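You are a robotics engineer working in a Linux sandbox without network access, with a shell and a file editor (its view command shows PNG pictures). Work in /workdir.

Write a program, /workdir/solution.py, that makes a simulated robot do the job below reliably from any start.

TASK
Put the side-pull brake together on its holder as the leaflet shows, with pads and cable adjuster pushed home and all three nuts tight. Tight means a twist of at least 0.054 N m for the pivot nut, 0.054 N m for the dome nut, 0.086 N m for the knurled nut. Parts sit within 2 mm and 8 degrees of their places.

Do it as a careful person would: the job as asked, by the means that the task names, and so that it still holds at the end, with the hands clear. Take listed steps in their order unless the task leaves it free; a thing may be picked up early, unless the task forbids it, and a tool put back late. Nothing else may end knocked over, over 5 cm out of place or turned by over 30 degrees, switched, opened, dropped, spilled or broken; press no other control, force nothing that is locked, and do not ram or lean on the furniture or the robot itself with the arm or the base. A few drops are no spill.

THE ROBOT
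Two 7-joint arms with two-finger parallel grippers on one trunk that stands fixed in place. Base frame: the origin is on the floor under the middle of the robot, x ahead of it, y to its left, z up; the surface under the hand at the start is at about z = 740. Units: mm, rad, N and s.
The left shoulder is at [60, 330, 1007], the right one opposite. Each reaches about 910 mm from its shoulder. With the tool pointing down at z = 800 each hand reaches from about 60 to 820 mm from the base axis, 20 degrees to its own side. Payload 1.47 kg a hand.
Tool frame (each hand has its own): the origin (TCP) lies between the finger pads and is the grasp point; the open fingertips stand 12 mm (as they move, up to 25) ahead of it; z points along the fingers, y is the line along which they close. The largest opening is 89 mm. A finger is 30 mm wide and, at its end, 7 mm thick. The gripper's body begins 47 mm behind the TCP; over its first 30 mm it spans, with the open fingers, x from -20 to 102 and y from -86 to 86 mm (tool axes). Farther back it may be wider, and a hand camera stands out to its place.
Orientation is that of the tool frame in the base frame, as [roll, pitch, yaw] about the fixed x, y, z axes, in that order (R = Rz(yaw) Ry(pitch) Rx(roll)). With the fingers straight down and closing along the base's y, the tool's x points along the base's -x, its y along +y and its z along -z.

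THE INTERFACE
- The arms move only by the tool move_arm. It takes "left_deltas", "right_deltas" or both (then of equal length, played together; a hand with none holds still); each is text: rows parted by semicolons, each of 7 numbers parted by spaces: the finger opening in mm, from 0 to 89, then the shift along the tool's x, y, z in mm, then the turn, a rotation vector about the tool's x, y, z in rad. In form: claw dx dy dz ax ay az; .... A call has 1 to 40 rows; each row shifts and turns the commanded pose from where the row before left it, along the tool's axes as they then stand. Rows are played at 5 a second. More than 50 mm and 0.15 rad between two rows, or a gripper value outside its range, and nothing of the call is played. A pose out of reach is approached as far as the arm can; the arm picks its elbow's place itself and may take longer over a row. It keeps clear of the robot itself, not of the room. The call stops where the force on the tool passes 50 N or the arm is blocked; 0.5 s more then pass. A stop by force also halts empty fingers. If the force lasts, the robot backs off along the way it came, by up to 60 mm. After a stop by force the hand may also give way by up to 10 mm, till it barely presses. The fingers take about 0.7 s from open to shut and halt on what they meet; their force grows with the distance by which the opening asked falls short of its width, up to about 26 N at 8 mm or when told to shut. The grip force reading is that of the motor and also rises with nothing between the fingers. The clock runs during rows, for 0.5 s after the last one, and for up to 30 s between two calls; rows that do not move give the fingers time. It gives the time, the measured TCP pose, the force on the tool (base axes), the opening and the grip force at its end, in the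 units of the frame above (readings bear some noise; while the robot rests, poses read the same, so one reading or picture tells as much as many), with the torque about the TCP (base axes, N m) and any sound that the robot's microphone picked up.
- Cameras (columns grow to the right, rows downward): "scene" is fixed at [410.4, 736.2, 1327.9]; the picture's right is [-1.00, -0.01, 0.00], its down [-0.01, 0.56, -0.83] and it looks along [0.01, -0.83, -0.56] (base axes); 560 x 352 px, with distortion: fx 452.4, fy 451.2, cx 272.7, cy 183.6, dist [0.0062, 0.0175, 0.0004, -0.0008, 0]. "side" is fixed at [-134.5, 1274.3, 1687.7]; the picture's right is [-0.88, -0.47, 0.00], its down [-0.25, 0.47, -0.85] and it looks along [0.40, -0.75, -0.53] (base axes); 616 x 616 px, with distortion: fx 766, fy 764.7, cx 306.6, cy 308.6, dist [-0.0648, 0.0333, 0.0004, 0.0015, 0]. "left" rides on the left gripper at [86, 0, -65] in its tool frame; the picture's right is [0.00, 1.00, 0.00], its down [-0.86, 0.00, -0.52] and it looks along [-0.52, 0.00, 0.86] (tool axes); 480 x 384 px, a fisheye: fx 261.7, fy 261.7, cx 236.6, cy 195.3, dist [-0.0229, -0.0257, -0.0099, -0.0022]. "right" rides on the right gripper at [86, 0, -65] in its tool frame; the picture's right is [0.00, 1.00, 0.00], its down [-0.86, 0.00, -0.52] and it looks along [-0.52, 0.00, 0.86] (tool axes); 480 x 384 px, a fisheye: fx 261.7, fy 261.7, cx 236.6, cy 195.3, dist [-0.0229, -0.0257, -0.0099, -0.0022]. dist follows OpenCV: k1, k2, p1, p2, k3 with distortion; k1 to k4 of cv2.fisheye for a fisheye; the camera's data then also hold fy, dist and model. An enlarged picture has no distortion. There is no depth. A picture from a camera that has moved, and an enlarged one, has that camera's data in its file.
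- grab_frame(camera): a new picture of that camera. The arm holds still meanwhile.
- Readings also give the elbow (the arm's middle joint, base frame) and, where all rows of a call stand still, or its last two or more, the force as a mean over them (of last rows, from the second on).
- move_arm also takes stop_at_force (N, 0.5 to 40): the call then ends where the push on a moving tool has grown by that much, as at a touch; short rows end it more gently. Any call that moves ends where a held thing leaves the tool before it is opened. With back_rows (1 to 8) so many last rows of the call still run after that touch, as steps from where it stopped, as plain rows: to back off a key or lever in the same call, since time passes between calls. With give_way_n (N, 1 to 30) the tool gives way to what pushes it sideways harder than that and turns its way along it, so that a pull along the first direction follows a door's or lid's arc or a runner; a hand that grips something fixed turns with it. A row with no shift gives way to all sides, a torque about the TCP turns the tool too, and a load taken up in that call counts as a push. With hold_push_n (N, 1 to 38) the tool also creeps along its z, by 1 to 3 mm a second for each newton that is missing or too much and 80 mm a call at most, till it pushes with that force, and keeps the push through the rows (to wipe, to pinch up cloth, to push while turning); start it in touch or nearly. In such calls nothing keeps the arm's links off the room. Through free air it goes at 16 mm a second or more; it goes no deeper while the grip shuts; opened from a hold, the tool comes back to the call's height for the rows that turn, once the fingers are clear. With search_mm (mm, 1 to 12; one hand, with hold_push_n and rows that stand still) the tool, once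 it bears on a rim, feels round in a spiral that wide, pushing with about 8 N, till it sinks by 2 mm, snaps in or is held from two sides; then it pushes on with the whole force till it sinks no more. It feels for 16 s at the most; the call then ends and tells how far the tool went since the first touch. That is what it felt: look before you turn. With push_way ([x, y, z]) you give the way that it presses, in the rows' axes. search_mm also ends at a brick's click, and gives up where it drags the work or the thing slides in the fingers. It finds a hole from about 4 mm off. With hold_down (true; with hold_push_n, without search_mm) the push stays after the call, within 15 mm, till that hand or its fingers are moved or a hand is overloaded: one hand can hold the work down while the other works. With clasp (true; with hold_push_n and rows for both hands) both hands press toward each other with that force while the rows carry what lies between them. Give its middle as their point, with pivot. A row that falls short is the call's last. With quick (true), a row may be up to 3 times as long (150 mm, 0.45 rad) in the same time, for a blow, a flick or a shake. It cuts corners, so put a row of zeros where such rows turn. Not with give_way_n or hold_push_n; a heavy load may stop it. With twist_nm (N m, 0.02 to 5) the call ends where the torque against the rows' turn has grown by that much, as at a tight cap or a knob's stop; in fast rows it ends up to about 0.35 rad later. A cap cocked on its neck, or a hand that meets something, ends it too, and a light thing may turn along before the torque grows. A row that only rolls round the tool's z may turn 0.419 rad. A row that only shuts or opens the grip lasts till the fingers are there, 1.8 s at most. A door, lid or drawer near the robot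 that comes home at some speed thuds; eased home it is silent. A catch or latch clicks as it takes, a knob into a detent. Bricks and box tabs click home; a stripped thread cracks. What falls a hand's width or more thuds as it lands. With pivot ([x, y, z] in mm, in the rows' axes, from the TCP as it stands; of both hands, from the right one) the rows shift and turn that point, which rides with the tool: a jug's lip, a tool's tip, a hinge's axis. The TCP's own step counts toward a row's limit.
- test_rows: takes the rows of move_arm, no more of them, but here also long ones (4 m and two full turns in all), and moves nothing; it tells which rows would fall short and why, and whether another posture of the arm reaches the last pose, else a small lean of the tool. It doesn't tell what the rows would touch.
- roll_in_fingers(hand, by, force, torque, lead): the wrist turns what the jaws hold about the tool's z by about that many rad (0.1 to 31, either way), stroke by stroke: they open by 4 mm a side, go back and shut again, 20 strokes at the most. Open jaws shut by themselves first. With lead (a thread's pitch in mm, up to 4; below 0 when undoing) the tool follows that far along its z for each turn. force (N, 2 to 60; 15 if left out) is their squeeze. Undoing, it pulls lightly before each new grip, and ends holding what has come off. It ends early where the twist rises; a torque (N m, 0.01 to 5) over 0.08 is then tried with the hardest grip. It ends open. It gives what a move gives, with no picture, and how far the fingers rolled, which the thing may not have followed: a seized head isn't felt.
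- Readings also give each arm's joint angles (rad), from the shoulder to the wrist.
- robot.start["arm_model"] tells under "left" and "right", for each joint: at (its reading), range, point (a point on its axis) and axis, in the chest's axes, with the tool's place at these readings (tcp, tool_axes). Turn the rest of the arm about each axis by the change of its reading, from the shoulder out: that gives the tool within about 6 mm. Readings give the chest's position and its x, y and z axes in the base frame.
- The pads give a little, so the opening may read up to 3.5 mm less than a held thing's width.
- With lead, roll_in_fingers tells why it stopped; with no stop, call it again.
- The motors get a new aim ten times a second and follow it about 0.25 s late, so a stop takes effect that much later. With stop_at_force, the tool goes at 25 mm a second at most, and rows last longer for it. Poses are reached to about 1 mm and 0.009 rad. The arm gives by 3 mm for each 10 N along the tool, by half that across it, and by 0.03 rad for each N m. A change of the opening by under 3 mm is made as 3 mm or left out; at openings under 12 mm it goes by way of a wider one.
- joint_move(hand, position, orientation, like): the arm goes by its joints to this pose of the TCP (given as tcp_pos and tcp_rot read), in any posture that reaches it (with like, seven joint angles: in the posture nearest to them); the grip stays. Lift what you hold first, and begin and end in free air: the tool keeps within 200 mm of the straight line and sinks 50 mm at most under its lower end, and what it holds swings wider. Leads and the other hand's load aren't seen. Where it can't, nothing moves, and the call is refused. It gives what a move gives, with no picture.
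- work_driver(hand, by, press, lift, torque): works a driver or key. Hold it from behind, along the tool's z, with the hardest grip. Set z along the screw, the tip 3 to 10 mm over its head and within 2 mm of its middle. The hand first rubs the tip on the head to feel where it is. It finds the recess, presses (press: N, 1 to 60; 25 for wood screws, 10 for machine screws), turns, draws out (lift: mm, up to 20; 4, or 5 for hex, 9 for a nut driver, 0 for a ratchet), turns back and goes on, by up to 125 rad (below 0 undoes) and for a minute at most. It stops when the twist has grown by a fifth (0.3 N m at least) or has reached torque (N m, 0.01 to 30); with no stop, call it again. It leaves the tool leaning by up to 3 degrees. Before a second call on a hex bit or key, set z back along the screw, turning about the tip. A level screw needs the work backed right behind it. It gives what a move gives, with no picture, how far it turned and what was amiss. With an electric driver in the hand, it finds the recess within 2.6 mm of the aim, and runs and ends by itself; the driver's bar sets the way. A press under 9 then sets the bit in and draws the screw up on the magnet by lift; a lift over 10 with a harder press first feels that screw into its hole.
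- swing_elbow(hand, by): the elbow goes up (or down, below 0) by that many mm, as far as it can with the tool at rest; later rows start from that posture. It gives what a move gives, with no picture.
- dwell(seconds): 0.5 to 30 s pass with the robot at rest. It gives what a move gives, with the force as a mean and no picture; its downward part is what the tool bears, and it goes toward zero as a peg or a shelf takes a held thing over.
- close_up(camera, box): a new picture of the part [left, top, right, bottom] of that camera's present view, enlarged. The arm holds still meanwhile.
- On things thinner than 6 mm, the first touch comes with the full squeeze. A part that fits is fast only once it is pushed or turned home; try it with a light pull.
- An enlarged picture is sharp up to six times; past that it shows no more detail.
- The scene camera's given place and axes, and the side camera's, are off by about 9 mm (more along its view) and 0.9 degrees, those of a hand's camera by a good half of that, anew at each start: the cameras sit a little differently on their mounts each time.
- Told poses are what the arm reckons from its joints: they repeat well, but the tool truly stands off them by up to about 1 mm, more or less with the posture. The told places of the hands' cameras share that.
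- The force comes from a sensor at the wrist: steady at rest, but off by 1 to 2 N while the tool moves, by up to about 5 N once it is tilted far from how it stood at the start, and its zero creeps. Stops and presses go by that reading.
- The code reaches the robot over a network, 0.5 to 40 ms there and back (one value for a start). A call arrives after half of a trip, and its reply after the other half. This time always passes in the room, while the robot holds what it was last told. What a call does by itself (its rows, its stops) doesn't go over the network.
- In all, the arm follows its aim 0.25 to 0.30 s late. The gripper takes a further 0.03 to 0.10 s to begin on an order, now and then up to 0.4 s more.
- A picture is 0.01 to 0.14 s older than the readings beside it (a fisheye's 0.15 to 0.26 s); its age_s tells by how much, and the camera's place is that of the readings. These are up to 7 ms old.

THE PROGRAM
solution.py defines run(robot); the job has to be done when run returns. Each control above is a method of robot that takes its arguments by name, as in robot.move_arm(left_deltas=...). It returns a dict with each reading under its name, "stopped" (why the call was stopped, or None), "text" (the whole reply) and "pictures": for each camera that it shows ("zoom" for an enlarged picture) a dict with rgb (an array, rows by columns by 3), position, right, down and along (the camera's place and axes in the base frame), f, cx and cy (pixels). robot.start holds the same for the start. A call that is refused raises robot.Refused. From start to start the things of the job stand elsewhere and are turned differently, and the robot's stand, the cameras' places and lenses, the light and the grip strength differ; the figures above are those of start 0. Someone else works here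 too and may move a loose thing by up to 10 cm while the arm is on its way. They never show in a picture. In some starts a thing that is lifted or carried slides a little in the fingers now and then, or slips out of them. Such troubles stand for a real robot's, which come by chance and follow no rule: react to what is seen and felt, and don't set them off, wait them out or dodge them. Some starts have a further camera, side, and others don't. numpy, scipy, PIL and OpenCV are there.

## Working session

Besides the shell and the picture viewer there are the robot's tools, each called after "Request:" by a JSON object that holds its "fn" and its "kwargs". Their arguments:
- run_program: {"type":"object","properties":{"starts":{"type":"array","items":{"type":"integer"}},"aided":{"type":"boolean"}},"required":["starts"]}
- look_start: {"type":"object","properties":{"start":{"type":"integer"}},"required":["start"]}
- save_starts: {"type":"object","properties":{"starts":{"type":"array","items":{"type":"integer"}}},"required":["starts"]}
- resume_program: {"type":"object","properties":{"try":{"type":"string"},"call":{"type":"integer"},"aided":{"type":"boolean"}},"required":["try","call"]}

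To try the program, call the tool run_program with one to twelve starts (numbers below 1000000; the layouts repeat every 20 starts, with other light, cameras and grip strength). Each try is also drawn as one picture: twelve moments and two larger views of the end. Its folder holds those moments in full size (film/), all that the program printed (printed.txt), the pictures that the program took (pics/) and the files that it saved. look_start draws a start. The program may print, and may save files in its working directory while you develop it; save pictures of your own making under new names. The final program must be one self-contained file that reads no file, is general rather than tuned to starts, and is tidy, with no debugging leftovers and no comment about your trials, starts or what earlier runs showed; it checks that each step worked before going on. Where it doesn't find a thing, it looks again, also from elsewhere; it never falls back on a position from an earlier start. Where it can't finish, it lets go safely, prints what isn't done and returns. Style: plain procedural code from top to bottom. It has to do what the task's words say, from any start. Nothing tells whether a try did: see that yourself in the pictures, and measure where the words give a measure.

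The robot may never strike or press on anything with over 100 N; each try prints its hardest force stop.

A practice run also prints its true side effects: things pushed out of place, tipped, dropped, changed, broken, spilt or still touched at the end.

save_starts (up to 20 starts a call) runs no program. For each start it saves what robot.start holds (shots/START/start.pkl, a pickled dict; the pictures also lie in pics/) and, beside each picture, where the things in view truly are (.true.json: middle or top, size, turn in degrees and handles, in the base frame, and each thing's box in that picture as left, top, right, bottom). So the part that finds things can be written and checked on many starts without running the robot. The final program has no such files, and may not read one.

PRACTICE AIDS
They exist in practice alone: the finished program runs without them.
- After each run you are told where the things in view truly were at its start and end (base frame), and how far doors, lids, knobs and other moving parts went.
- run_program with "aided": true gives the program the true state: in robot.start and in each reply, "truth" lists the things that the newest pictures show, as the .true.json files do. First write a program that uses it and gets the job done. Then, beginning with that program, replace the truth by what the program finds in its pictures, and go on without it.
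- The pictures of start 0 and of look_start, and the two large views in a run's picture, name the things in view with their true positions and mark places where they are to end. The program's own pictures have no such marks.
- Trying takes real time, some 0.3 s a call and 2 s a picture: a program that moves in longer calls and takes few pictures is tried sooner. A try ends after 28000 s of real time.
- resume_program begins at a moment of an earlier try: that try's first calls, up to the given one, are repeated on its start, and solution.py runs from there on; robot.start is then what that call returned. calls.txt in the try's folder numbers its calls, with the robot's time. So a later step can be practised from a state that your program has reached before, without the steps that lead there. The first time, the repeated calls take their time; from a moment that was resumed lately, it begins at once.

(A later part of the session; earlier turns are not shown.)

```bash
cd /workdir && cat src/e_look.py src/f_find.py
```

```text
# ---------------------------------------------------------------- looking

def camera(hand):
    return tool(hand) @ hand.mount


def picture(hand, window):
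    """An enlarged picture of a window of the hand's camera; also brings the tool's reading in line with it."""
    shot = world.robot.close_up(camera=hand.name, box=[float(v) for v in window])["pictures"]["zoom"]
    u, _, v = np.linalg.svd(np.c_[shot["right"], shot["down"], shot["along"]])
    view = {key: shot[key] for key in ("rgb", "f", "cx", "cy")}
    view.update(told=frame(shot["position"], u @ v), opening=width(hand))
    view["cam"] = view["told"] @ hand.lens
    view["tool"] = view["cam"] @ inv(hand.mount)
    before, told = tool(hand), told_tool(hand)
    hand.bias = frame(view["tool"][:3, 3] - told[:3, 3], view["tool"][:3, :3] @ told[:3, :3].T)
    hand.aim = tool(hand) @ inv(before) @ hand.aim
    return view


def look(hand, point, half):
    """An enlarged picture of about half mm to each side of a point."""
    lens = hand.fisheye
    at = apply(inv(camera(hand)), point)
    angle = np.arctan2(np.hypot(at[0], at[1]), at[2])
    radius = lens["f"] * angle * (1 + lens["dist"][0] * angle ** 2 + lens["dist"][1] * angle ** 4)
    rows, columns = lens["rgb"].shape[:2]
    reach = float(np.clip(lens["f"] * half / np.linalg.norm(at), 36, rows / 2 - 20))
    u, v = np.clip(unit(at[:2]) * radius + (lens["cx"], lens["cy"]), reach, (columns - reach, rows - reach))
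    return picture(hand, (u - reach, v - reach, u + reach, v + reach))


def own_fingers(hand, view):
    """The hand's fingers as covers for outline."""
    if "fingers" not in view:
        view["fingers"] = [finger_model(view["opening"]), knuckle_model(view["opening"])]
        for model in view["fingers"]:
            model["slack"] = -0.5
    return [(model, inv(hand.mount)) for model in view["fingers"]]


def vantage(hand, point, yaw, distance, lean=0.0, above=0.25):
    """The tool frame from which the camera sees point at this distance, a little clear of the fingers."""
    T = turn(Z, yaw) @ turn(Y, lean) @ DOWN
    return shift(*point - apply(T @ hand.mount, distance * unit((0, -above, 1)))) @ T


def go_look(hand, point, half, distance=220.0, yaws=(0, 0.8, 1.6, 2.4, 3.1), above=0.25):
    """Takes the open hand to the first vantage in reach and looks at a point of the site; None if there is none."""
    take_turn(hand)
    point = apply(hand.site, point)
    for lean in (0.0, -0.25):
        for yaw in yaws:
            goals = route(hand, hand.aim, vantage(hand, point, hand.side * yaw, distance, lean, above))
            if clear_of_leaflet(hand, goals[-1]) and reachable(hand, goals):
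                move(hand, goals[0])
                hand.opening = 89.0
                move(hand, *goals[1:])
                return look(hand, point, half)
    return None


def chroma(rgb):
    """Lightness, red over green and green over blue, as logarithms."""
    c = np.log(cv2.GaussianBlur(rgb.astype(np.float32), (0, 0), 1.0) + 12)
    return np.stack([c.mean(2), c[..., 0] - c[..., 1], c[..., 1] - c[..., 2]], -1)


def spot_holder(view, top):
    """The middle and the heading of the blue plate in a wide view, or None."""
    c = chroma(view["rgb"])
    blue = cv2.morphologyEx((c[..., 1] + c[..., 2] < -0.25).astype(np.uint8), cv2.MORPH_OPEN, np.ones((3, 3)))
    best = None
    for contour in cv2.findContours(blue, cv2.RETR_EXTERNAL, cv2.CHAIN_APPROX_NONE)[0]:
        points = on_level(view, contour[:, 0], top)[:, :2].astype(np.float32)
        middle, size, angle = cv2.minAreaRect(points)
        misfit = abs(min(size) - 126) + abs(max(size) - 138) + 100 * (1 - cv2.contourArea(points) / max(np.prod(size), 1))
        if misfit < 45 and (best is None or misfit < best[0]):
            best = misfit, np.array(middle), np.radians(angle + (90 if size[0] > size[1] else 0))
    return best and best[1:]


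def find_site(hand):
    """Roughly where the holder stands, looked for from above."""
    board_top = 740 + BOARD_THICK
    for x, y in ((400, 60), (320, 160), (480, 160), (400, -80)):
        move(hand, stance((x, hand.side * y, 1020), 0))
        seen = spot_holder(picture(hand, (60, 5, 415, 360)), board_top + PLATE_TOP)
        if seen is None:
            continue
        view = look(hand, (*seen[0], board_top + PLATE_TOP), 105)
        tries = []
        for angle in seen[1] + np.arange(4) * np.pi / 2:
            S = shift(*seen[0], board_top) @ turn(Z, angle) @ shift(14, -6)
            q, quality = fit(lambda q: [(view, HOLDER, inv(view["cam"]) @ S @ nudge(q), own_fingers(hand, view))],
                             np.zeros(6), (8, 8, 8, 0.01, 0.01, 0.05), (40, 30, 20, 14, 9, 6, 4, 3))
            tries.append((quality, S @ shift(*q[:3]) @ turn(Z, q[5])))
        quality, S = max(tries, key=lambda t: t[0])
        if quality > 0.55:
            return S, view
    raise Trouble("the holder was not found")


def calibrate(hand):
    """Finds how the camera really sits on the hand, from the holder seen all round and from the fingers."""
    take_turn(hand)
    S, first = find_site(hand)
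    middle = apply(S, (-14, 6, 25))
    holder_views, finger_views = [first], []
    for yaw, distance, opening in ((0, 210, 89), (1.5, 260, 60), (3.0, 210, 30)):
        goal = vantage(hand, middle, hand.side * yaw, distance)
        if reachable(hand, [goal]):
            hand.opening = opening
            move(hand, goal)
            holder_views.append(look(hand, middle, 90))
            finger_views.append(look(hand, apply(tool(hand), (0, 0, tip(opening))), 18 + opening / 2))
    if len(finger_views) < 2:
        raise Trouble("the holder could not be seen from all round")
    fingers = [(finger_model(v["opening"]), knuckle_model(v["opening"])) for v in finger_views]

    # The parameters: the camera's error (6), the site's (4), the fingers' (3) and that of each posture (3 each).
    def holder_sights(q):
        site = S @ shift(*q[6:9]) @ turn(Z, q[9])
        return [(v, HOLDER, inv(shift(*error) @ v["told"] @ nudge(q[:6])) @ site, own_fingers(hand, v))
                for v, error in zip(holder_views, q[13:].reshape(-1, 3))]

    def finger_sights(q):
        T = inv(shift(*q[10:13]) @ LENS @ nudge(q[:6]))
        return [(v, f, T, [(k, T)]) for v, (f, k) in zip(finger_views, fingers)]

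    spread = np.r_[8, 8, 8, 0.01, 0.01, 0.01, 10, 10, 10, 0.02, 1.5, 0.5, 1.5, np.full(3 * len(holder_views), 0.3)]
    q, _ = fit(holder_sights, 0 * spread, spread, (60, 45, 30, 20, 14, 9, 6), 8)
    # Turning about the upright leaves the camera's height on the hand open; only the fingers show it.
    higher = np.zeros(len(q))
    higher[:3], higher[8] = -LENS[2, :3], 1
    tries = [fit(lambda h: finger_sights(q + h * higher), [start], [4], (14, 9, 6), 8) for start in range(-32, 33, 4)]
    q = q + max(tries, key=lambda t: t[1])[0] * higher
    hand.mount = LENS @ nudge(q[:6])
    q, quality = fit(lambda q: holder_sights(q) + finger_sights(q), q, spread, (16, 11, 7, 5, 3, 3), 6)
    quality = min(quality, fit(finger_sights, q, 1e-3 * spread, (3,))[1])
    note("calibrated", hand.name, len(holder_views), (q[:13] * np.r_[1, 1, 1, 1e3, 1e3, 1e3, 1, 1, 1, 1e3, 1, 1, 1]).round(1), round(quality, 2), (S @ shift(*q[6:9]))[:3, 3].round(2))
    if quality < 0.35:
        raise Trouble("the camera could not be calibrated")
    hand.lens, hand.mount = nudge(q[:6]), shift(*q[10:13]) @ LENS @ nudge(q[:6])
    hand.site = S @ shift(*q[6:9]) @ turn(Z, q[9])
    grid = np.mgrid[-170:91:10, -230:231:10, 0:1].reshape(3, -1).T
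    grid = apply(hand.site, grid[np.abs(grid[:, :2] - (-14, 6)).max(1) > 85])
    samples = []
    for view in holder_views + [look(hand, middle, 130)]:
        uv = pixels(dict(view, cam=view["told"] @ hand.lens), grid).astype(int)
        uv = uv[((uv >= 0) & (uv < view["rgb"].shape[1::-1])).all(1)]
        samples.append(chroma(view["rgb"])[uv[:, 1], uv[:, 0]])
    hand.board = np.median(np.concatenate(samples), 0)


# ---------------------------------------------------------------- finding parts

def ramp(value, none, full):
    return np.clip((value - none) / (full - none), 0, 1)


def likeness(hand, view, colour):
    """How much each pixel looks like a colour, judged against the board's colour."""
    if colour not in view:
        light, red, yellow = np.moveaxis(chroma(view["rgb"]) - hand.board, 2, 0)
        warm = red + yellow
        not_blue = ramp(warm, -0.85, -0.68)
        if colour == "red":
            share = ramp(red - 0.5 * yellow, 0.25, 0.5)
        elif colour == "brass":
            share = ramp(yellow - 0.5 * np.abs(red), 0.04, 0.22)
        elif colour == "grey":
            share = ramp(warm, -0.12, -0.32) * not_blue * ramp(red, 0.1, 0) * ramp(light, -0.45, -0.05)
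        else:
            share = np.minimum(ramp(warm, -0.05, -0.22) * not_blue * ramp(light, -0.1, -0.35),
                               ramp(-light / 0.35 - warm / 0.2, 2.1, 4.0))
        view[colour] = share.astype(np.float32)
    return view[colour]


def site_in(hand, view):
    return inv(view["cam"]) @ hand.site


def paint(canvas, view, shape, T, scale=1.0, corner=(0, 0)):
    """Fills the silhouette of a shape whose frame in the camera's frame is T."""
    for loft in shape:
        seen = apply(T, loft)
        if seen[..., 2].min() > 10:
            uv = np.round((project(view, seen) - corner) * scale * 8).astype(np.int32)
            for k in range(len(uv) - 1):
                cv2.fillConvexPoly(canvas, cv2.convexHull(uv[k:k + 2].reshape(-1, 2)), 1, cv2.LINE_8, 3)
    return canvas


def covers(hand, view, part, near, radius):
    """The things that may hide a part: the fingers, the holder and the parts within radius of a place."""
    C = site_in(hand, view)
    return own_fingers(hand, view) + [
        (p.model, C @ p.pose) for p in [world.holder] + world.parts if p is not part and p.pose is not None
        and np.linalg.norm(centre(p.model, p.pose) - near) < p.model["radius"] + radius]


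def centre(model, T):
    return apply(T, model["middle"])


def unexplained(hand, view, colour, known):
    """The likeness of a colour, without the known things."""
    mask = np.zeros(view["rgb"].shape[:2], np.uint8)
    for model, T in known:
        shape = model["shape"][1:] if model is HOLDER else model["shape"]
        paint(mask, view, shape, T)
    return likeness(hand, view, colour) * (1 - cv2.dilate(mask, np.ones((5, 5))))


def contrast_mask(inside, border):
    """Weights that give the mean within a silhouette less the mean just around it."""
    around = cv2.dilate(inside, cv2.getStructuringElement(cv2.MORPH_ELLIPSE, (2 * border + 1,) * 2)) - inside
    return (inside / max(inside.sum(), 1) - around / max(around.sum(), 1)).astype(np.float32)


def refine(hand, part, pose, views, spread, reaches=(8, 5, 3, 3), colour=None):
    """Fits a part's pose on the site to views; spread is along and about the site's axes."""
    middle = centre(part.model, pose)
    known = [covers(hand, view, part, middle, part.model["radius"] + 40) + [(SLAB, site_in(hand, view))]
             for view in views]

    def moved(q):
        return shift(*middle) @ nudge(q) @ shift(*-middle) @ pose

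    q, quality = fit(lambda q: [(v, part.model, site_in(hand, v) @ moved(q), k) for v, k in zip(views, known)],
                     np.zeros(6), spread, reaches, 7 if colour else 4, colour)
    return moved(q), quality


def colour_match(hand, part, pose, views):
    """How well a part's silhouette stands out in its colour, from about 0 to 1."""
    scores = []
    for view in views:
        T = site_in(hand, view) @ pose
        inside = paint(np.zeros(view["rgb"].shape[:2], np.uint8), view, part.model["painted"], T)
        weights = contrast_mask(inside, int(2 * view["f"] / np.linalg.norm(T[:3, 3])) + 1)
        known = covers(hand, view, part, centre(part.model, pose), part.model["radius"] + 40)
        scores.append((weights * unexplained(hand, view, COLOURS[part.kind], known)).sum())
    return float(np.mean(scores))


def judge(hand, part, pose, views, spread, reaches=(12, 8, 5, 3, 3)):
    """A fitted pose and a score of how well both the edges and the colour agree with it."""
    pose, quality = refine(hand, part, pose, views, spread, reaches)
    return pose, np.sqrt(quality * max(colour_match(hand, part, pose, views), 0))


def rough_poses(hand, part, views, guess, upset):
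    """The best places near guess for each way in which a part may lie, best first."""
    model = part.model
    pitch, reach = model["radius"] / 20, 14 + model["radius"] / 3
    top = 50 if floor_at(guess) > 0 else 17
    steps = np.arange(-reach, reach, max(pitch, 1.0))
    grid = np.stack(np.meshgrid(guess[0] + steps, guess[1] + steps, np.arange(-10, top, max(pitch, 1.5))), -1)
    grid = grid.reshape(-1, 3)
    foot = np.r_[guess[:2], floor_at(guess)]
    afloat = 0 if part.kind in ARMS else 0.1 * ramp(np.abs(grid[:, 2] - floor_at(grid)), 1.5, 5)
    poses = []
    for T in resting_turns(part.kind, upset):
        low = apply(T, model["points"])[:, 2].min()
        poses.append(shift(*foot - np.r_[centre(model, T)[:2], low]) @ T)
    maps = []
    for view in views:
        C = site_in(hand, view)
        scale = np.linalg.norm(apply(C, foot)) / view["f"] / pitch
        offsets = np.round((project(view, apply(C, grid)) - project(view, apply(C, foot))) * scale).astype(int)
        first = offsets.min(0)
        corner = project(view, apply(C, foot + Z * min(model["radius"], 16))) - 36 / scale
        share = unexplained(hand, view, COLOURS[part.kind], covers(hand, view, part, foot, model["radius"] + 70))
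        share = cv2.GaussianBlur(share, (0, 0), 0.4 / scale)
        crop = cv2.warpAffine(share, np.c_[np.eye(2) * scale, -corner * scale - first],
                              [int(n) for n in offsets.max(0) - first + 72])
        maps.append((view, C, scale, corner, crop, offsets - first))
    found = []
    for T in poses:
        total = -afloat * len(views)
        for view, C, scale, corner, crop, offsets in maps:
            inside = paint(np.zeros((72, 72), np.uint8), view, model["painted"], C @ T, scale, corner)
            total = total + cv2.matchTemplate(crop, contrast_mask(inside, 3), cv2.TM_CCORR)[offsets[:, 1], offsets[:, 0]]
        found.append((total.max() / len(views), shift(*grid[total.argmax()] - foot) @ T))
    return sorted(found, key=lambda f: -f[0])


def clearance(part, pose):
    """How far a part is over the floor or the peg that it would rest on."""
    points = apply(pose, part.model["points"])
    gaps = [(points[:, 2] - floor_at(points)).min()]
    if any(np.linalg.norm(centre(part.model, pose)[:2] - peg) < 14 for peg in PEGS.values()):
        gaps += [points[:, 2].min() - PEG_TOP, points[:, 2].min() - PEG_TOP - 4]
    return min(gaps, key=abs)


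def recognise(hand, part, views, guess, upset=False):
    """The likeliest pose of a part near guess, and a score that is over about 0.45 where it is the part."""
    best, tried = (0.0, None), []
    for rough, pose in rough_poses(hand, part, views, guess, upset):
        face = 0 if part.kind in ARMS else tuple(pose[2, :3].round(1))
        if rough < 0.15 or tried.count(face) >= {"spring": 24, "red": 8, "silver": 8}.get(part.kind, 3):
            continue
        tried.append(face)
        if part.kind in ARMS:
            pose, _ = refine(hand, part, pose, views, (4, 4, 4, 0.2, 0.2, 0.2), (26, 18, 12, 8), COLOURS[part.kind])
        pose, score = judge(hand, part, pose, views, (3, 3, 3, 0.12, 0.12, 0.15), (14, 10, 7, 5, 3, 3))
        if part.kind not in ARMS:
            score *= 1 - 0.2 * ramp(abs(clearance(part, pose)), 2, 6)
        best = max(best, (score, pose), key=lambda b: b[0])
    return best


def settled(hand, part, pose, views):
    """The pose of a small part, made to rest exactly on what is under it and fitted again."""
    pose = righted(part.kind, pose)
    if part.kind in ARMS:
        return pose
    middle = centre(part.model, pose)
    upright = tilt(pose) < (0.06 if part.kind == "pad" else 0.14)
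    rest = shift(*middle) @ swing(pose[:3, 2], Z) @ shift(*-middle) @ pose if upright else pose
    gap, lean = clearance(part, rest), 1e-5 if upright else 0.05
    if abs(gap) > 3.5:
        return pose
    return refine(hand, part, raised(rest, -gap), views, (2, 2, 1e-3, lean, lean, 0.05))[0]


def blobs(hand, view, colour, radius):
    """Places (strength, point) where something of a colour and about this radius lies that isn't known yet."""
    known = covers(hand, view, None, np.zeros(3), 1000)
    if world.leaflet is not None:
        known.append((LEAFLET, site_in(hand, view) @ world.leaflet))
    per_mm = view["f"] / (view["cam"][2, 3] - hand.site[2, 3])

    def disc(mm):
        return cv2.getStructuringElement(cv2.MORPH_ELLIPSE, (int(mm * per_mm) | 1,) * 2)

    share = cv2.morphologyEx(unexplained(hand, view, colour, known), cv2.MORPH_OPEN, disc(2.5))
    share = share - cv2.morphologyEx(likeness(hand, view, colour), cv2.MORPH_OPEN, disc(28))
    size = min(0.45 * radius, 17)
    share = cv2.GaussianBlur(np.maximum(share, 0), (0, 0), size * per_mm) * max(size / 8, 1)
    peaks = np.argwhere((share >= cv2.dilate(share, disc(3 * size))) & (share > 0.12))
    points = apply(inv(hand.site), on_level(view, peaks[:, ::-1], hand.site[2, 3] + 5))
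    return [(share[v, u] * (0.4 if leaflet_at(p, 4) > -BOARD_THICK else 1), p) for (v, u), p in zip(peaks, points)
            if BOARD[0] - 68 < p[0] < BOARD[1] + 140 and 8 < min(u, v) and max(u, v) < len(share) - 8]


def nearest_hand(place):
    y = apply(world.hands[0].site, place)[1]
    return max(world.hands, key=lambda hand: hand.side * y + 100 * (hand is world.busy))


def examine(wanted, place, upset):
    """Looks closely at a place from several sides and takes note of the wanted part that lies there, if one does."""
    hand, views = nearest_hand(place), []
    half = max(part.model["radius"] for part in wanted) + 30
    kinds = {part.kind: part for part in reversed(wanted)}
    score = 0
    for yaws in ((0, 0.5, 3.1), (1.9, 1.5, 2.4, 1.1), (3.4, 3.0, 2.6, 0.9)):
        views += filter(None, [go_look(hand, place, half, 220, yaws, 0.1)])
        if len(views) < 2:
            continue
        results = [(*recognise(hand, part, views, place), part) for part in kinds.values()]
        if upset:
            results += [(*recognise(hand, part, views, place, True), part) for part in kinds.values() if part.kind in ARMS]
        score, pose, part = max(results, key=lambda r: r[0])
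        note("examined", hand.name, place.round(), [(r[2].kind, round(r[0], 2)) for r in results], views[-1]["n"])
        if not 0.3 < score < 0.62:
            break
    if score < 0.42:
        return
    rivals = {p.kind: p for p in world.parts if not p.fitted and COLOURS[p.kind] == COLOURS[part.kind]
              and p.kind not in (*kinds, *ARMS) and part.kind not in ARMS}
    if all(recognise(hand, rival, views, place)[0] < score + 0.08 for rival in rivals.values()):
        part.pose = settled(hand, part, pose, views)
        note("  found", part.name, apply(hand.site, centre(part.model, part.pose)).round(1), round(np.degrees(tilt(part.pose))))


def survey(hand, places=None, yaws=(0, 0.8, 1.6, 2.4, 3.1)):
    """Wide views of some places, or of the hand's half of the table."""
    places = places or [(x, hand.side * y, 0) for x, y in ((75, 90), (75, 280), (-125, 280), (-125, 90))]
    return [(hand, view) for view in (go_look(hand, place, 135, 340, yaws, 0.3) for place in places) if view]


def find_leaflet(views):
    """Notes where the leaflet stands, from the edges of its bright face."""
    def sights(q):
        T = shift(q[0], q[1], -BOARD_THICK) @ turn(Z, q[2])
        return [(view, LEAFLET, site_in(hand, view) @ T, own_fingers(hand, view)) for hand, view in views]

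    for hand, view in views:
        view["bright"] = ramp(chroma(view["rgb"])[..., 0] - hand.board[0], -0.6, 0.1).astype(np.float32)
    rough = [fit(sights, (x, y, 0), (20, 20, 0.1), (60, 40, 25, 12), 16, "bright")
             for x in (145, 175) for y in range(-120, 121, 40)]
    q = max(rough, key=lambda t: t[1])[0]
    q, quality = fit(sights, q, (5, 5, 0.02), (12, 8, 5, 3), 8)
    note("leaflet", q.round(2), round(quality, 2), [round(r[1], 2) for r in rough])
    if quality > 0.5:
        world.leaflet = shift(q[0], q[1], -BOARD_THICK) @ turn(Z, q[2])


def search(views, wanted, thorough=False):
    """Looks closely at whatever in the wide views might be one of the wanted parts."""
    for colour in ("brass", "black", "grey", "red"):
        seen = []
        while len(seen) < 5 and (missing := [p for p in wanted if p.pose is None and COLOURS[p.kind] == colour]):
            radii = {60 if p.kind in ARMS else min(p.model["radius"], 12) for p in missing}
            found = [(strength, point) for hand, view in views for radius in radii
                     for strength, point in blobs(hand, view, colour, radius)
                     if (thorough or strength > 0.25) and all(np.linalg.norm(point - p) > 14 for p in seen)]
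            if not found:
                break
            note("blobs", colour, [(round(s, 2), p[:2].round()) for s, p in sorted(found, key=lambda b: -b[0])[:4]])
            seen.append(max(found, key=lambda blob: blob[0])[1])
            examine(missing, seen[-1], thorough)


def seat_of(part):
    return part.carrier.pose @ part.seat


def off_seat(part, point):
    """How far a point is from the line along which a part goes onto its seat, and how far back along it."""
    offset = apply(inv(part.carrier.pose), point) - part.seat[:3, 3]
    return np.linalg.norm(np.cross(offset, part.back)), offset @ part.back


def sight_fitted(hand, part, view, outs):
    """The pose of a part on its pin or in its slot, tried at these distances from its seat; None if it isn't there."""
    tries = []
    for out in outs:
        for angle in (0, 0.35, 0.7) if part.kind in ("nut", "dome") else (0,):
            pose = part.carrier.pose @ shift(*part.back * out) @ part.seat @ turn(Z, angle)
            spread = np.r_[0.7 + 0.8 * part.back, 0.02, 0.08 if part.kind == "adjuster" else 0.02,
                           0.15 if part.kind in NUTS else 0.03]
            pose, quality = refine(hand, part, pose, [view], spread, (12, 8, 5, 3, 3))
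            inside = paint(np.zeros(view["rgb"].shape[:2], np.uint8), view, part.model["painted"], site_in(hand, view) @ pose)
            colour = (likeness(hand, view, COLOURS[part.kind]) * inside).sum() / max(inside.sum(), 1)
            tries.append((np.sqrt(quality * colour), pose))
    score, pose = max(tries, key=lambda t: t[0])
    note("seat", part.name, round(score, 2), (inv(seat_of(part)) @ pose)[:3, 3].round(2), np.degrees(rotvec(inv(seat_of(part)) @ pose)).round(1), view["n"])
    return pose if score > 0.35 else None


def look_at_seat(hand, part):
    """Looks for a part on or over its seat from two sides."""
    for yaws in ((1.6, 1.1, 2.1), (0, 3.1, 0.5)):
        view = go_look(hand, centre(part.model, seat_of(part)), part.model["radius"] + 25, 170, yaws, 0.2)
        pose = view and sight_fitted(hand, part, view, np.arange(0, part.travel, 2.5))
        if pose is not None:
            return pose
    return None


def locate(part):
    """Finds a part again: on its seat or close to where it last was, else anywhere on the table."""
    hands = world.hands
    if part.last is not None:
        hand = nearest_hand(part.last)
        hands = sorted(hands, key=lambda h: h is not hand)
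        place = np.r_[part.last[:2], floor_at(part.last) + 5]
        if np.linalg.norm((part.last - centre(part.model, seat_of(part)))[:2]) < 30:
            part.pose = look_at_seat(hand, part)
        else:
            examine([part], place, True)
        if part.pose is None:
            search(survey(hand, [place]), [part], part.kind in ARMS)
    for yaws, thorough in (((0, 0.8, 1.6, 2.4, 3.1), part.kind in ARMS), ((2.4, 1.6, 3.1, 0.8), True)):
        for hand in hands:
            if part.pose is None:
                search(survey(hand, None, yaws), [part], thorough)
    if part.pose is None:
        raise Trouble(f"the {part.name} was not found")
```

```bash
cd /workdir && cat src/g_plan.py
```

```text
# ---------------------------------------------------------------- choosing grips

MAP_CORNER, MAP_SIZE = np.array([-340, -440]), (880, 640)

# Where a part may be gripped: the point between the pads, the heading of the fingers' flat side (degrees), the
# part's width there, how far the fingertips reach past the point, and a cost.
GRIPS = {
    "spacer": [((0, 0, 4), a, 18, 2.5, 0) for a in range(0, 180, 15)],
    "knurled": [((0, 0, 4), a, 16, 1.8, 0) for a in range(0, 180, 15)],
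    "nut": [((0, 0, 2.5), a, 10, 1.6, 0) for a in (0, 60, 120)],
    "dome": [((0, 0, 2.5), a, 10, 1.6, 0) for a in (0, 60, 120)],
    "spring": [((1.4, 0, 3), 90, 18.8, 3, 0)],
    "red": [((0, 0, 3), 76, 17.9, 3.8, 0), ((0.8, 29, 3), 93, 13.1, 3.8, 2),
            ((-7.6, -15.5, 3), 64, 17.3, 3.8, 1), ((-13.5, -23.3, 3), 44, 16.9, 3.8, 2)],
    "silver": [((-13.8, 23.2, 3), 137, 17, 3.8, 0), ((-18.5, 26.7, 3), 147, 17.5, 3.8, 1),
               ((25.5, 33, 3), 70, 13.6, 3.8, 1)],
    "pad": [((0, 0, 38), 90, 13, 4, 0)],
    "adjuster": [((17.2, 0, 0), 0, 13, 2.5, 0)],
}
for kind, across in (("brass", 16.6), ("nylon", 16.8), ("steel", 14.8)):
    GRIPS[kind] = [((0, 0, 1), a, across, depth, cost) for a in range(0, 180, 15) for depth, cost in ((3.3, 0), (1, 3))]


def relief(without):
    """Height maps of the site without one part: widened a little, and widened by a comfortable margin."""
    cells = np.mgrid[:MAP_SIZE[0], :MAP_SIZE[1]][::-1].transpose(1, 2, 0) + MAP_CORNER
    heights = floor_at(cells).astype(np.float32)
    shape = placed(world.holder.pose, HOLDER["shape"][1:]) + RACK["shape"]
    for part in world.parts:
        if part is not without and part.pose is not None:
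            shape = shape + placed(part.pose, part.model["shape"])
    bands = [loft[k:k + 2].reshape(-1, 3) for loft in shape for k in range(len(loft) - 1)]
    tops = np.full(MAP_SIZE, -99, np.float32)
    for band in sorted(bands, key=lambda b: b[:, 2].max()):
        cv2.fillConvexPoly(tops, cv2.convexHull(np.round(band[:, :2] - MAP_CORNER).astype(np.int32)), band[:, 2].max())
    heights = np.maximum(heights, tops)
    return [np.maximum(cv2.dilate(heights, cv2.getStructuringElement(cv2.MORPH_ELLIPSE, (n, n))),
                       leaflet_at(cells, margin)) for n, margin in ((3, 2), (9, 12))]


def overlap(heights, points):
    """How far points would have to rise to be clear of a height map."""
    cell = np.clip(np.round(points[:, 1::-1] - MAP_CORNER[::-1]).astype(int), 0, np.array(MAP_SIZE) - 1)
    return float((heights[cell[:, 0], cell[:, 1]] - points[:, 2]).max())


def crowding(maps, points):
    """The cost of how near the hand comes to other things."""
    tight, roomy = overlap(maps[0], points), overlap(maps[1], points)
    return 30 * max(tight - 0.3, 0) + 1.5 * max(tight + 1, 0) + 0.6 * min(max(roomy - max(tight, 0), 0), 8)


def awkwardness(hand, T):
    """The cost of a tool frame's lean and of its yaw."""
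    lean = np.degrees(np.arccos(np.clip(-T[2, 2], -1, 1)))
    yaw = hand.side * yaw_of(hand, T)
    return (lean / 25) ** 2 + 100 * max(lean - 66, 0) + 3 * max(0.2 - yaw, 0) + 2 * max(yaw - 3.3, 0)


def flipped(kind, T):
    middle = MODELS[kind]["middle"]
    return T @ shift(*middle) @ turn(X, np.pi) @ shift(*-middle)


def righted(kind, T):
    """The most upright of the poses that look the same as T."""
    if kind == "adjuster":
        up = T[2, :3]
        return T @ turn(X, np.arctan2(-up[1], up[2]))
    if T[2, 2] < 0 and kind not in ARMS + ("dome",):
        T = flipped(kind, T)
    if kind in ROUND and tilt(T) > 0.02:
        T = T @ turn(Z, heading(T[2, :2]))
    return T


def twins(kind, T):
    """Poses that look the same as T and give other slanted grips."""
    if kind in ROUND and tilt(T) < 0.1:
        return [T @ turn(Z, a) for a in np.arange(4) * np.pi / 4]
    return [T, flipped(kind, T)] if tilt(T) > 0.6 and kind not in ARMS + ("dome", "adjuster") else [T]


def grip_frame(point, yaw, gap, depth, pitch=0.0, roll=0.0, aside=0.0):
    angles = np.radians([yaw, pitch, roll])
    return (shift(*point) @ turn(Z, angles[0]) @ turn(Y, angles[1]) @ turn(X, angles[2]) @ DOWN
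            @ shift(aside, 0, depth - tip(gap)))


def fitting_grips(kind):
    """Grips (tool frame in the part's frame, width, cost) with which a part can be fitted."""
    variants = [(0, 0, 0, 0)]
    if kind in ARMS:
        variants += [(0, roll, 0, 2) for roll in (-12, 12)] + [(pitch, 0, 0, 3) for pitch in (-7, 7)]
    elif kind in WASHERS + ("spacer", "pad"):
        variants += [(0, 0, aside, 1.5 + abs(aside) / 6) for aside in (-11, -6, 6, 11)]
    return [(grip_frame(point, yaw + half, gap, depth, pitch, roll, aside), gap, cost + extra)
            for point, yaw, gap, depth, cost in GRIPS[kind] for half in (0, 180)
            for pitch, roll, aside, extra in variants]


def turning_grips(kind):
    """Slanted grips with which a part that lies on its side can be set upright."""
    spots = [(point, yaw, gap) for point, yaw, gap, _, _ in GRIPS[kind] if kind not in ROUND or yaw == 0]
    if kind == "pad":
        spots = [((0, 0, 32), 90, 13), ((2, 0, 32), 0, 11.5)]
    elif kind == "adjuster":
        spots = [((6.5, 0, 0), 0, 13)]
    elif kind in ("nut", "dome"):
        spots += [((0, 0, 2.5), a, 11.6) for a in (30, 90, 150)]
    return [(grip_frame(point, yaw + half, gap, depth, pitch, 0, aside), gap, abs(aside) / 12 + 4 - depth)
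            for point, yaw, gap in spots for half in (0, 180) for pitch in range(-120, 121, 15)
            for depth in (3, 4) for aside in (-12.5, -8, 0, 8, 12.5)]


def takeable(hand, pose, grips, maps):
    """The grips that reach a part at this pose, each with its opening and its cost."""
    found, points = [], {}
    for G, gap, cost in grips:
        T = pose @ G
        cost += awkwardness(hand, T)
        if cost < 40 and abs(T[2, 1]) < 0.6:
            for play, extra in ((4, 0), (2, 2.5)):
                opening = round(gap + 2 * play)
                if opening not in points:
                    points[opening] = hand_points(opening)
                found.append((cost + extra + crowding(maps, apply(T, points[opening])), G, gap, opening))
    return sorted((f for f in found if f[0] < 40), key=lambda f: f[0])[:80]


def seat_turns(part):
    """The poses on its seat that are all right for a part."""
    if part.kind in ROUND + NUTS:
        return [seat_of(part) @ turn(Z, a) for a in np.arange(24) * np.pi / 12]
    return [seat_of(part)]


def fitting_plans(hand, part, maps):
    """Ways for a hand to take a part and fit it."""
    plans, best_yaw = [], 3.1 if part.kind in NUTS and hand.side > 0 else 1.6
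    for cost, G, gap, opening in takeable(hand, part.pose, fitting_grips(part.kind), maps):
        points = apply(G, hand_points(gap + 6))
        options = []
        for S in seat_turns(part):
            lift = max(overlap(maps[0], apply(S, points)) + 0.5, 0) if part.kind in WASHERS else 0
            S = raised(S, min(lift, 3.5))
            yaw = hand.side * yaw_of(hand, S @ G)
            options.append((crowding(maps, apply(S, points)) + awkwardness(hand, S @ G) + abs(yaw - best_yaw), S))
        extra, S = min(options, key=lambda o: o[0])
        plans.append(SimpleNamespace(hand=hand, cost=cost + extra, pose=part.pose, grip=G, gap=gap, opening=opening,
                                     goal=S))
    return plans


def free_spot(maps, near, radius):
    """The nearest place on the bare board with room around it."""
    bare = (np.abs(maps[0]) < 0.01).astype(np.uint8)
    room = cv2.distanceTransform(bare, cv2.DIST_L2, 3)
    cells = np.argwhere(room >= min(radius, room.max()))[:, ::-1] + MAP_CORNER
    return np.r_[cells[np.linalg.norm(cells - near[:2], axis=1).argmin()], 0]


def turning_plans(hand, part, maps):
    """Ways for a hand to take a part and set it down upright, or so nearly that it tips the right way."""
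    spot = free_spot(maps, centre(part.model, part.pose), part.model["radius"] + 22)
    leans, drop = {"pad": ((0,), 0.5), "dome": ((0, 15), 6)}.get(part.kind, ((0, 20, 40), 14))
    plans, grips = [], turning_grips(part.kind)
    for pose, (cost, G, gap, opening) in [(pose, way) for pose in twins(part.kind, part.pose)
                                          for way in takeable(hand, pose, grips, maps)[:30]]:
        points = apply(G, hand_points(gap + 8))
        for lean in leans:
            U = swing(pose[:3, 2], Z) @ pose
            U = turn(unit(np.cross(Z, pose[:3, 2])), min(np.radians(lean), tilt(pose))) @ U
            options = []
            for a in np.arange(12) * np.pi / 6:
                S = turn(Z, a) @ U
                S = shift(*spot - np.r_[centre(part.model, S)[:2], apply(S, part.model["points"])[:, 2].min()]) @ S
                lift = max(overlap(maps[0], apply(S, points)) + 1, 0)
                outward = (S @ G)[:2, 2] @ unit((1, -0.5 * hand.side))
                options.append((lift / 2 + 50 * max(lift - drop, 0) + awkwardness(hand, S @ G) - 2 * outward
                                + crowding(maps, apply(raised(S, lift), points)), raised(S, lift)))
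            for extra, S in sorted(options, key=lambda o: o[0])[:2]:
                plans.append(SimpleNamespace(hand=hand, cost=cost + extra + lean / 12, pose=pose, grip=G, gap=gap,
                                             opening=opening, goal=S))
    return plans


def alike(hand, T, others):
    """How many of the pairs (hand, tool frame) are close to this one."""
    return sum(h is hand and np.linalg.norm(rotvec(inv(F) @ T)) < 0.3 and np.linalg.norm((F - T)[:3, 3]) < 30
               for h, F in others)


def choose(part, planner):
    """The cheapest plan that is in a hand's reach, or None; grips that have been tried count against a plan."""
    maps = relief(part)
    plans = []
    for hand in world.hands:
        across = max(-hand.side * apply(hand.site, centre(part.model, part.pose))[1], 0)
        for plan in planner(hand, part, maps):
            if plan.cost < 40:
                plan.cost += (across / 40 + 0.5 * (hand is not world.busy)
                              + 3 * alike(hand, hand.site @ plan.pose @ plan.grip, part.tried))
                plans.append(plan)
    failed = []
    for plan in sorted(plans, key=lambda p: p.cost):
        hand = plan.hand
        start, end = hand.site @ plan.pose @ plan.grip, hand.site @ plan.goal @ plan.grip
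        if alike(hand, start, failed) or alike(hand, end, failed):
            continue
        take_turn(hand)
        there = route(hand, hand.aim, start @ shift(z=-HOVER)) + [start]
        if not reachable(hand, there):
            failed.append((hand, start))
        elif not reachable(hand, there + route(hand, start, end)):
            failed.append((hand, end))
        else:
            part.tried.append((hand, start))
            note("PLAN", planner.__name__, part.name, hand.name, round(plan.cost, 1), plan.opening, plan.grip[:3, 3].round(1), "yaws", round(yaw_of(hand, start), 2), round(yaw_of(hand, end), 2), "leans", np.degrees(np.arccos(-np.clip([start[2, 2], end[2, 2]], -1, 1))).round(), "z", plan.goal[2, 3].round(1), "unreachable", len(failed))
            return plan
    note("no plan", planner.__name__, len(plans), len(failed))
    return None
```

```bash
cd /workdir && cat src/h_work.py
```

```text
# ---------------------------------------------------------------- taking and setting down

def approach(hand, goal, step, limit):
    """Goes straight to goal in short rows; returns whether something was touched on the way."""
    frames = path(hand, [goal], step, 0.02)
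    stopped = play(hand, frames, stop_at_force=limit) if frames else None
    if stopped and "as much as was asked" not in stopped:
        raise Trouble(stopped)
    play(hand, [hand.aim] * 2)
    return bool(stopped)


def check_grip(plan, part):
    if not plan.gap - 3.5 < width(plan.hand) < plan.gap + 3:
        raise Trouble(f"the {part.name} is not in the fingers")


def grasp(plan, part):
    """Closes the fingers on a part after a last look at it from just above."""
    hand, model, pose = plan.hand, part.model, plan.pose
    goals = route(hand, hand.aim, hand.site @ pose @ plan.grip @ shift(z=-HOVER))
    move(hand, goals[0])
    hand.opening = plan.opening
    move(hand, *goals[1:])
    part.pose, part.last = None, centre(model, pose)
    view = look(hand, apply(hand.site, part.last), model["radius"] + 12)
    spread = (2, 2, 1, 0.02, 0.02, 0.03) if part.kind in ARMS else (2, 2, 1e-3, 1e-5, 1e-5, 0.04)
    if off_seat(part, pose[:3, 3])[0] > 2:
        pose, score = judge(hand, part, pose, [view], spread, (22, 15, 10, 6, 4, 3))
        note("hover", part.name, round(score, 2), (centre(model, pose) - part.last).round(1), view["n"])
        if score < 0.38:
            raise Trouble(f"the {part.name} is not where it was")
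    goal = hand.site @ pose @ plan.grip
    flat = part.kind in WASHERS and abs(apply(pose @ plan.grip, (0, 0, tip(plan.gap)))[2] - floor_at(part.last)) < 0.6
    move(hand, goal @ shift(z=-20))
    if not approach(hand, goal @ shift(z=-5), 3, 5):
        approach(hand, goal @ shift(z=2 * flat), 1, 3)
    miss = inv(goal) @ tool(hand)
    note("reached", flat, miss[:3, 3].round(2), force(hand))
    if miss[2, 3] < -2:
        raise Trouble(f"the fingers could not get round the {part.name}")
    if flat:
        miss[2, 3] = 0
        play(hand, [hand.aim @ shift(z=0.8)] * 2)
    set_fingers(hand, 0)
    note("closed", width(hand), plan.gap, read(hand, "grasp_force"), force(hand))
    check_grip(plan, part)
    hand.held = inv(plan.grip @ shift(miss[0, 3], 0, miss[2, 3]))


def lift(plan, part):
    hand, zero = plan.hand, force(plan.hand)
    move(hand, raised(hand.aim, 5), step=2.5)
    if (force(hand) - zero)[2] < -8:
        hand.held = None
        raise Trouble(f"the {part.name} does not come loose")
    move(hand, raised(hand.aim, 30), step=10)
    check_grip(plan, part)


def let_go(hand):
    hand.held = None
    set_fingers(hand, width(hand) + 6)
    move(hand, hand.aim @ shift(z=-12), step=4)
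    move(hand, hand.aim @ shift(z=-33), step=17)


def put_down(hand, part, pose):
    """Sets the held part down at a pose on the site, by touch."""
    goal = hand.site @ pose @ inv(hand.held)
    move(hand, *route(hand, hand.aim, raised(goal, 14)))
    touched = approach(hand, raised(goal, -1.5), 1.2, 3)
    note("put down", touched, (tool(hand) - goal)[:3, 3].round(1), force(hand))
    part.last = centre(part.model, pose)
    let_go(hand)


def take(part):
    """Grips a part so that it can be fitted; one that lies on its side is first set upright."""
    for _ in range(4):
        if part.pose is None:
            locate(part)
        if plan := choose(part, fitting_plans):
            grasp(plan, part)
            return plan
        if not (plan := choose(part, turning_plans)):
            part.pose, part.last = None, centre(part.model, part.pose)
            break
        grasp(plan, part)
        lift(plan, part)
        put_down(plan.hand, part, plan.goal)
    raise Trouble(f"the {part.name} cannot be gripped as it lies")


# ---------------------------------------------------------------- fitting

def carry_along(thing, pose):
    """Notes a new pose for a thing and for all that is fitted to it."""
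    for part in world.parts:
        if part.fitted and part.carrier is thing:
            carry_along(part, pose @ inv(thing.pose) @ part.pose)
    thing.pose = pose


def sight_held(hand, part, view):
    """Measures how a part sits in the fingers, and searches more widely if it has slid."""
    pivot = centre(part.model, hand.held)

    def held(q):
        return shift(*pivot) @ nudge(q) @ shift(*-pivot) @ hand.held

    def attempt(start, spread):
        return fit(lambda q: [(view, part.model, inv(hand.mount) @ held(q), own_fingers(hand, view))], start, spread,
                   (16, 11, 7, 5, 3, 3), 4)

    q, quality = attempt(np.zeros(6), (1.5, 1, 1.5, 0.05, 0.05, 0.04) if part.kind in ARMS
                         else (1.5, 1, 1e-3, 0.01, 0.05, 0.04))
    note("held", part.name, q[:3].round(2), np.degrees(q[3:]).round(1), round(quality, 2), view["n"])
    if quality < 0.5:
        tries = [attempt((x, 0, z, 0, pitch, 0), (2, 1, 2, 0.05, 0.12, 0.05))
                 for x, z in ((0, 0), (-4, 0), (4, 0), (0, 4), (-8, 0), (8, 0)) for pitch in (0, -0.2, 0.2)]
        q, quality = max(tries + [(q, quality + 0.08)], key=lambda t: t[1])
        note("  wider", q[:3].round(2), np.degrees(q[3:]).round(1), round(quality, 2))
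    hand.held = held(q)


def sight_holder(hand, view, hiding=()):
    """Measures where the holder stands and how the arms are swung; returns the site's frame as the view has it."""
    things = [world.holder] + [p for p in world.parts if p.fitted]
    arms = [p for p in things if p.kind in ARMS]
    C, H, hiding = site_in(hand, view), world.holder.pose, own_fingers(hand, view) + list(hiding)

    def swung(p, r):
        """The change of a thing's pose, in the holder's frame."""
        for k, arm in enumerate(arms):
            if p is arm or p.carrier is arm:
                return shift(*r[6 + 3 * k:8 + 3 * k]) @ turn(Z, r[8 + 3 * k])
        return np.eye(4)

    def sights(r):
        frames = [C @ H @ nudge(r) @ swung(p, r) @ inv(H) @ p.pose for p in things]
        return [(view, p.model, T, hiding + [(o.model, U) for o, U in zip(things, frames) if o is not p])
                for p, T in zip(things, frames)]

    spread = np.r_[2, 2, 0.4, 0.002, 0.002, 0.01, [0.2, 0.2, 0.015] * len(arms)]
    r, quality = fit(sights, 0 * spread, spread, (18, 12, 8, 5, 3, 3))
    if quality < 0.3:
        note("holder lost", round(quality, 2), view["n"])
        raise Trouble("the holder is not where it was")
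    for arm in arms:
        carry_along(arm, H @ swung(arm, r) @ inv(H) @ arm.pose)
    carry_along(world.holder, H @ shift(*r[:2]) @ turn(Z, r[5]))
    note("holder", r[:3].round(2), round(quality, 2), "at", world.holder.pose[:2, 3].round(1), np.degrees(heading(world.holder.pose[:, 0])).round(1), "arms", [(np.degrees(heading((inv(world.holder.pose) @ a.pose)[:, 0])).round(1), (inv(world.holder.pose) @ a.pose)[:2, 3].round(1)) for a in arms])
    return hand.site @ H @ nudge(r) @ inv(world.holder.pose)


def slide(hand, way, goal, step, limit, zero):
    """Goes along way, on a pin or in a slot, as far as goal and yields to side forces; returns what is left."""
    left = np.inf
    for _ in range(4):
        touched = approach(hand, shift(*way * (way @ (goal - hand.aim)[:3, 3])) @ hand.aim, step, limit)
        push = force(hand) - zero
        aside = push - way * (way @ push)
        before, left = left, way @ (goal - tool(hand))[:3, 3]
        note("slide", touched, round(left, 2), push.round(1))
        if np.linalg.norm(aside) > 1.5:
            hand.aim = shift(*aside / SIDE_STIFFNESS + 0.2 * unit(aside)) @ hand.aim
        if not touched or left < 0.6 or (np.linalg.norm(aside) < 1.5 and left > before - 0.3):
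            break
    return left


def guide_in(plan, part):
    """Brings a held part to the mouth of its seat and a little way in.

    Returns the way in, the tool's frame once the part is seated, and the force reading in free air.
    """
    hand, back = plan.hand, part.back
    rest, site = inv(part.carrier.pose) @ plan.goal, hand.site
    outside = part.travel - back @ (rest - part.seat)[:3, 3]

    def tool_at(out):
        return site @ part.carrier.pose @ shift(*back * (outside + out)) @ rest @ inv(hand.held)

    move(hand, *route(hand, hand.aim, raised(tool_at(9), 2)))
    for _ in range(4):
        check_grip(plan, part)
        mouth = (tool_at(0) @ hand.held)[:3, 3]
        view = look(hand, mouth + Z * (6 if part.kind == "pad" else -6), 70 if part.kind in ARMS else 45)
        sight_held(hand, part, view)
        site = sight_holder(hand, view, [(part.model, inv(hand.mount) @ hand.held)])
        way = -(site @ part.carrier.pose)[:3, :3] @ back
        move(hand, tool_at(3.5), step=5)
        zero = force(hand)
        note("above", (inv(tool_at(0)) @ tool(hand))[:3, 3].round(2))
        depth = 3 - slide(hand, way, tool_at(-3), 0.8, 4, zero)
        note("entry", (inv(tool_at(0)) @ tool(hand))[:3, 3].round(2), force(hand))
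        if depth > (-0.6 if part.kind == "dome" else 1.6):
            return way, tool_at(-outside), zero
        hand.held = inv(tool(hand)) @ shift(*-way * depth) @ tool(hand) @ hand.held
        move(hand, shift(*-way * 6) @ hand.aim, step=3)
    raise Trouble(f"the {part.name} does not go in")


def slide_home(hand, way, seated, zero):
    """Slides a part that has entered on to its seat; returns how far it stays short."""
    if way @ (seated - hand.aim)[:3, 3] > 5:
        slide(hand, way, shift(*-way * 3) @ seated, 2, 8, zero)
    return slide(hand, way, seated, 0.8, 4, zero)


def press(hand, way, newtons, zero):
    """Pushes along way with a force while evening out side forces, and eases off again."""
    trail = [hand.aim]
    for _ in range(14):
        push = force(hand) - zero
        along = -way @ push
        if along >= newtons:
            break
        deeper = min((newtons + 1.5 - along) / (SIDE_STIFFNESS - 4.2 * abs(way[2])), 4 if along > 2 else 2)
        play(hand, [shift(*way * deeper + 0.7 * (push + along * way) / SIDE_STIFFNESS) @ hand.aim] * 2)
        note("  press", (force(hand) - zero).round(1), (inv(hand.site) @ tool(hand))[:3, 3].round(1), snd())
        trail.append(hand.aim)
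    play(hand, trail[-1:] * 2 + trail[::-1] + trail[:1])


def holds_fast(hand, way, zero):
    """Tries the gripped part with a light pull against way, and gives it back."""
    start = hand.aim
    for out in (2, 3.5, 5):
        play(hand, [shift(*-way * out) @ start] * 2)
        pull = way @ (force(hand) - zero)
        note("  pull", out, (force(hand) - zero).round(1), (inv(hand.site) @ tool(hand))[:3, 3].round(1))
        if pull > 3:
            break
    play(hand, [start] * 2)
    return pull > 3


def push_pad(hand, top):
    """Pushes a pad home with the shut fingertips; top is the middle of its upper end."""
    goal = stance(top + Z * tip(0), yaw_of(hand, hand.aim))
    hand.opening = 0.0
    move(hand, raised(goal, 6))
    zero = force(hand)
    approach(hand, raised(goal, -2), 1, 3)
    note("top", (tool(hand) - goal)[:3, 3].round(1))
    press(hand, -Z, 30, zero)
    move(hand, raised(hand.aim, 12), step=6)
    hand.opening = 30.0
    move(hand, raised(hand.aim, 28))


# ---------------------------------------------------------------- turning nuts

def twist(hand):
    return read(hand, "moment")[2]


def wrist_range(hand):
    """The yaws through which the hand can turn where it stands."""
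    here, now = hand.aim[:3, 3], yaw_of(hand, hand.aim)
    low, high = (next((yaw for yaw in np.linspace(far, now, 7) if reachable(hand, [stance(here, yaw + spare)])), now)
                 for far, spare in zip(sorted((0.1 * hand.side, 4.6 * hand.side)), (-0.2, 0.15)))
    note("range", round(low, 1), round(high, 1))
    if high - low < 1.4:
        raise Trouble("the wrist has no room to turn")
    return np.arange(low, high + 0.01, 0.1)


def clear_span(hand, heights, at, yaws, opening):
    """The widest span of the yaws through which the open hand at a position clears a height map."""
    points = hand_points(opening)
    clash = np.maximum([overlap(heights, apply(inv(hand.site) @ stance(at, yaw), points)) for yaw in yaws], 0)
    i, j = min(((i, j) for i in range(len(yaws)) for j in range(i + 11, len(yaws))),
               key=lambda s: 30 * clash[s[0]:s[1] + 1].max() + s[0] - s[1])
    return yaws[i], yaws[j]


def stroke(hand, start, axis, yaw_end, lowest, step):
    """Turns the gripped nut clockwise about a point of its axis, following its thread; returns whether it resisted."""
    span, drop = yaw_of(hand, start) - yaw_end, max(start[2, 3] - lowest, 0)
    angle, frames = 0.0, [start]
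    while angle < span - 0.01:
        angle = min(angle + (step if drop - angle / (2 * np.pi) > 1.3 else 0.14), span)
        frames.append(shift(*axis - Z * min(angle / (2 * np.pi), drop)) @ turn(Z, -angle) @ shift(*-axis) @ start)
    stopped = play(hand, frames, twist_nm=0.05)
    if stopped and "torque" not in stopped:
        raise Trouble(stopped)
    return bool(stopped)


def wrench(hand, yaw_end, enough, rest):
    """Turns on in small steps till the twist is enough or dies away; returns the greatest twist."""
    at, yaw, most = hand.aim[:3, 3], yaw_of(hand, hand.aim), 0
    for k in range(1, 15):
        if most >= enough or yaw - 0.05 * k < yaw_end or (k > 5 and most < 0.04):
            break
        play(hand, [stance(at, yaw - 0.05 * k)] * 2)
        most = max(most, twist(hand) - rest)
        note("  fine", twist(hand), width(hand), snd())
    return most


def screw_down(plan, part, seated, zero):
    """Turns a nut that sits on its thread, stroke by stroke, till it is tight."""
    hand, wanted, lowest = plan.hand, TIGHT[part.kind], seated[2, 3] - 0.2
    loose, period = (plan.gap + 4, 0.05) if part.kind == "knurled" else (plan.gap + 6, np.pi / 3)
    start, axis = hand.aim, np.r_[(hand.aim @ hand.held)[:2, 3], hand.aim[2, 3]]
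    heights, yaws = relief(part)[0], wrist_range(hand)
    low = clear_span(hand, heights, axis, yaws, plan.gap)[0]
    rest, turned, most, stops = twist(hand), 0.0, 0.0, 0
    while turned < 2 * np.pi * (part.travel + 2):
        resisted = stroke(hand, start, axis, low, lowest, 0.4 if hand.held is None else 0.14)
        note("stroke", resisted, round(turned, 1), round(hand.aim[2, 3] - seated[2, 3], 1), (force(hand) - zero).round(1), twist(hand), width(hand), snd())
        if resisted:
            now = wrench(hand, low - 0.15, wanted + 0.07, rest)
            most, stops = max(most, now), stops + (now > wanted)
            if most >= wanted + 0.07 or (stops >= 3 and most >= 1.3 * wanted):
                note("TIGHT", part.name, round(most, 2), "turns", round((turned + yaw_of(hand, start) - yaw_of(hand, hand.aim)) / 6.283, 2), round(hand.aim[2, 3] - seated[2, 3], 1))
                return
        yaw = yaw_of(hand, hand.aim)
        made = yaw_of(hand, start) - yaw
        turned, axis[2] = turned + max(made, 0.5), max(axis[2] - made / (2 * np.pi), lowest)
        if hand.held is not None:
            fast = holds_fast(hand, -Z, zero)
            note("ENGAGED", part.name, fast)
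            hand.held, part.last = None, centre(part.model, seat_of(part))
        low, high = clear_span(hand, heights, axis, yaws, loose - 1)
        back = np.floor((high - yaw) / period) * period
        frames = [stance(axis, yaw + s * back) for s in np.r_[np.linspace(0, 1, int(abs(back) / 0.38) + 2)[1:], 1, 1, 1]]
        play(hand, [hand.aim] + frames, [loose] * len(frames) + [0])
        check_grip(plan, part)
        axis[:2] += 0.5 * (force(hand) - zero)[:2] / SIDE_STIFFNESS
        start = stance(axis, yaw + back)
    raise Trouble(f"the {part.name} does not come tight")
```

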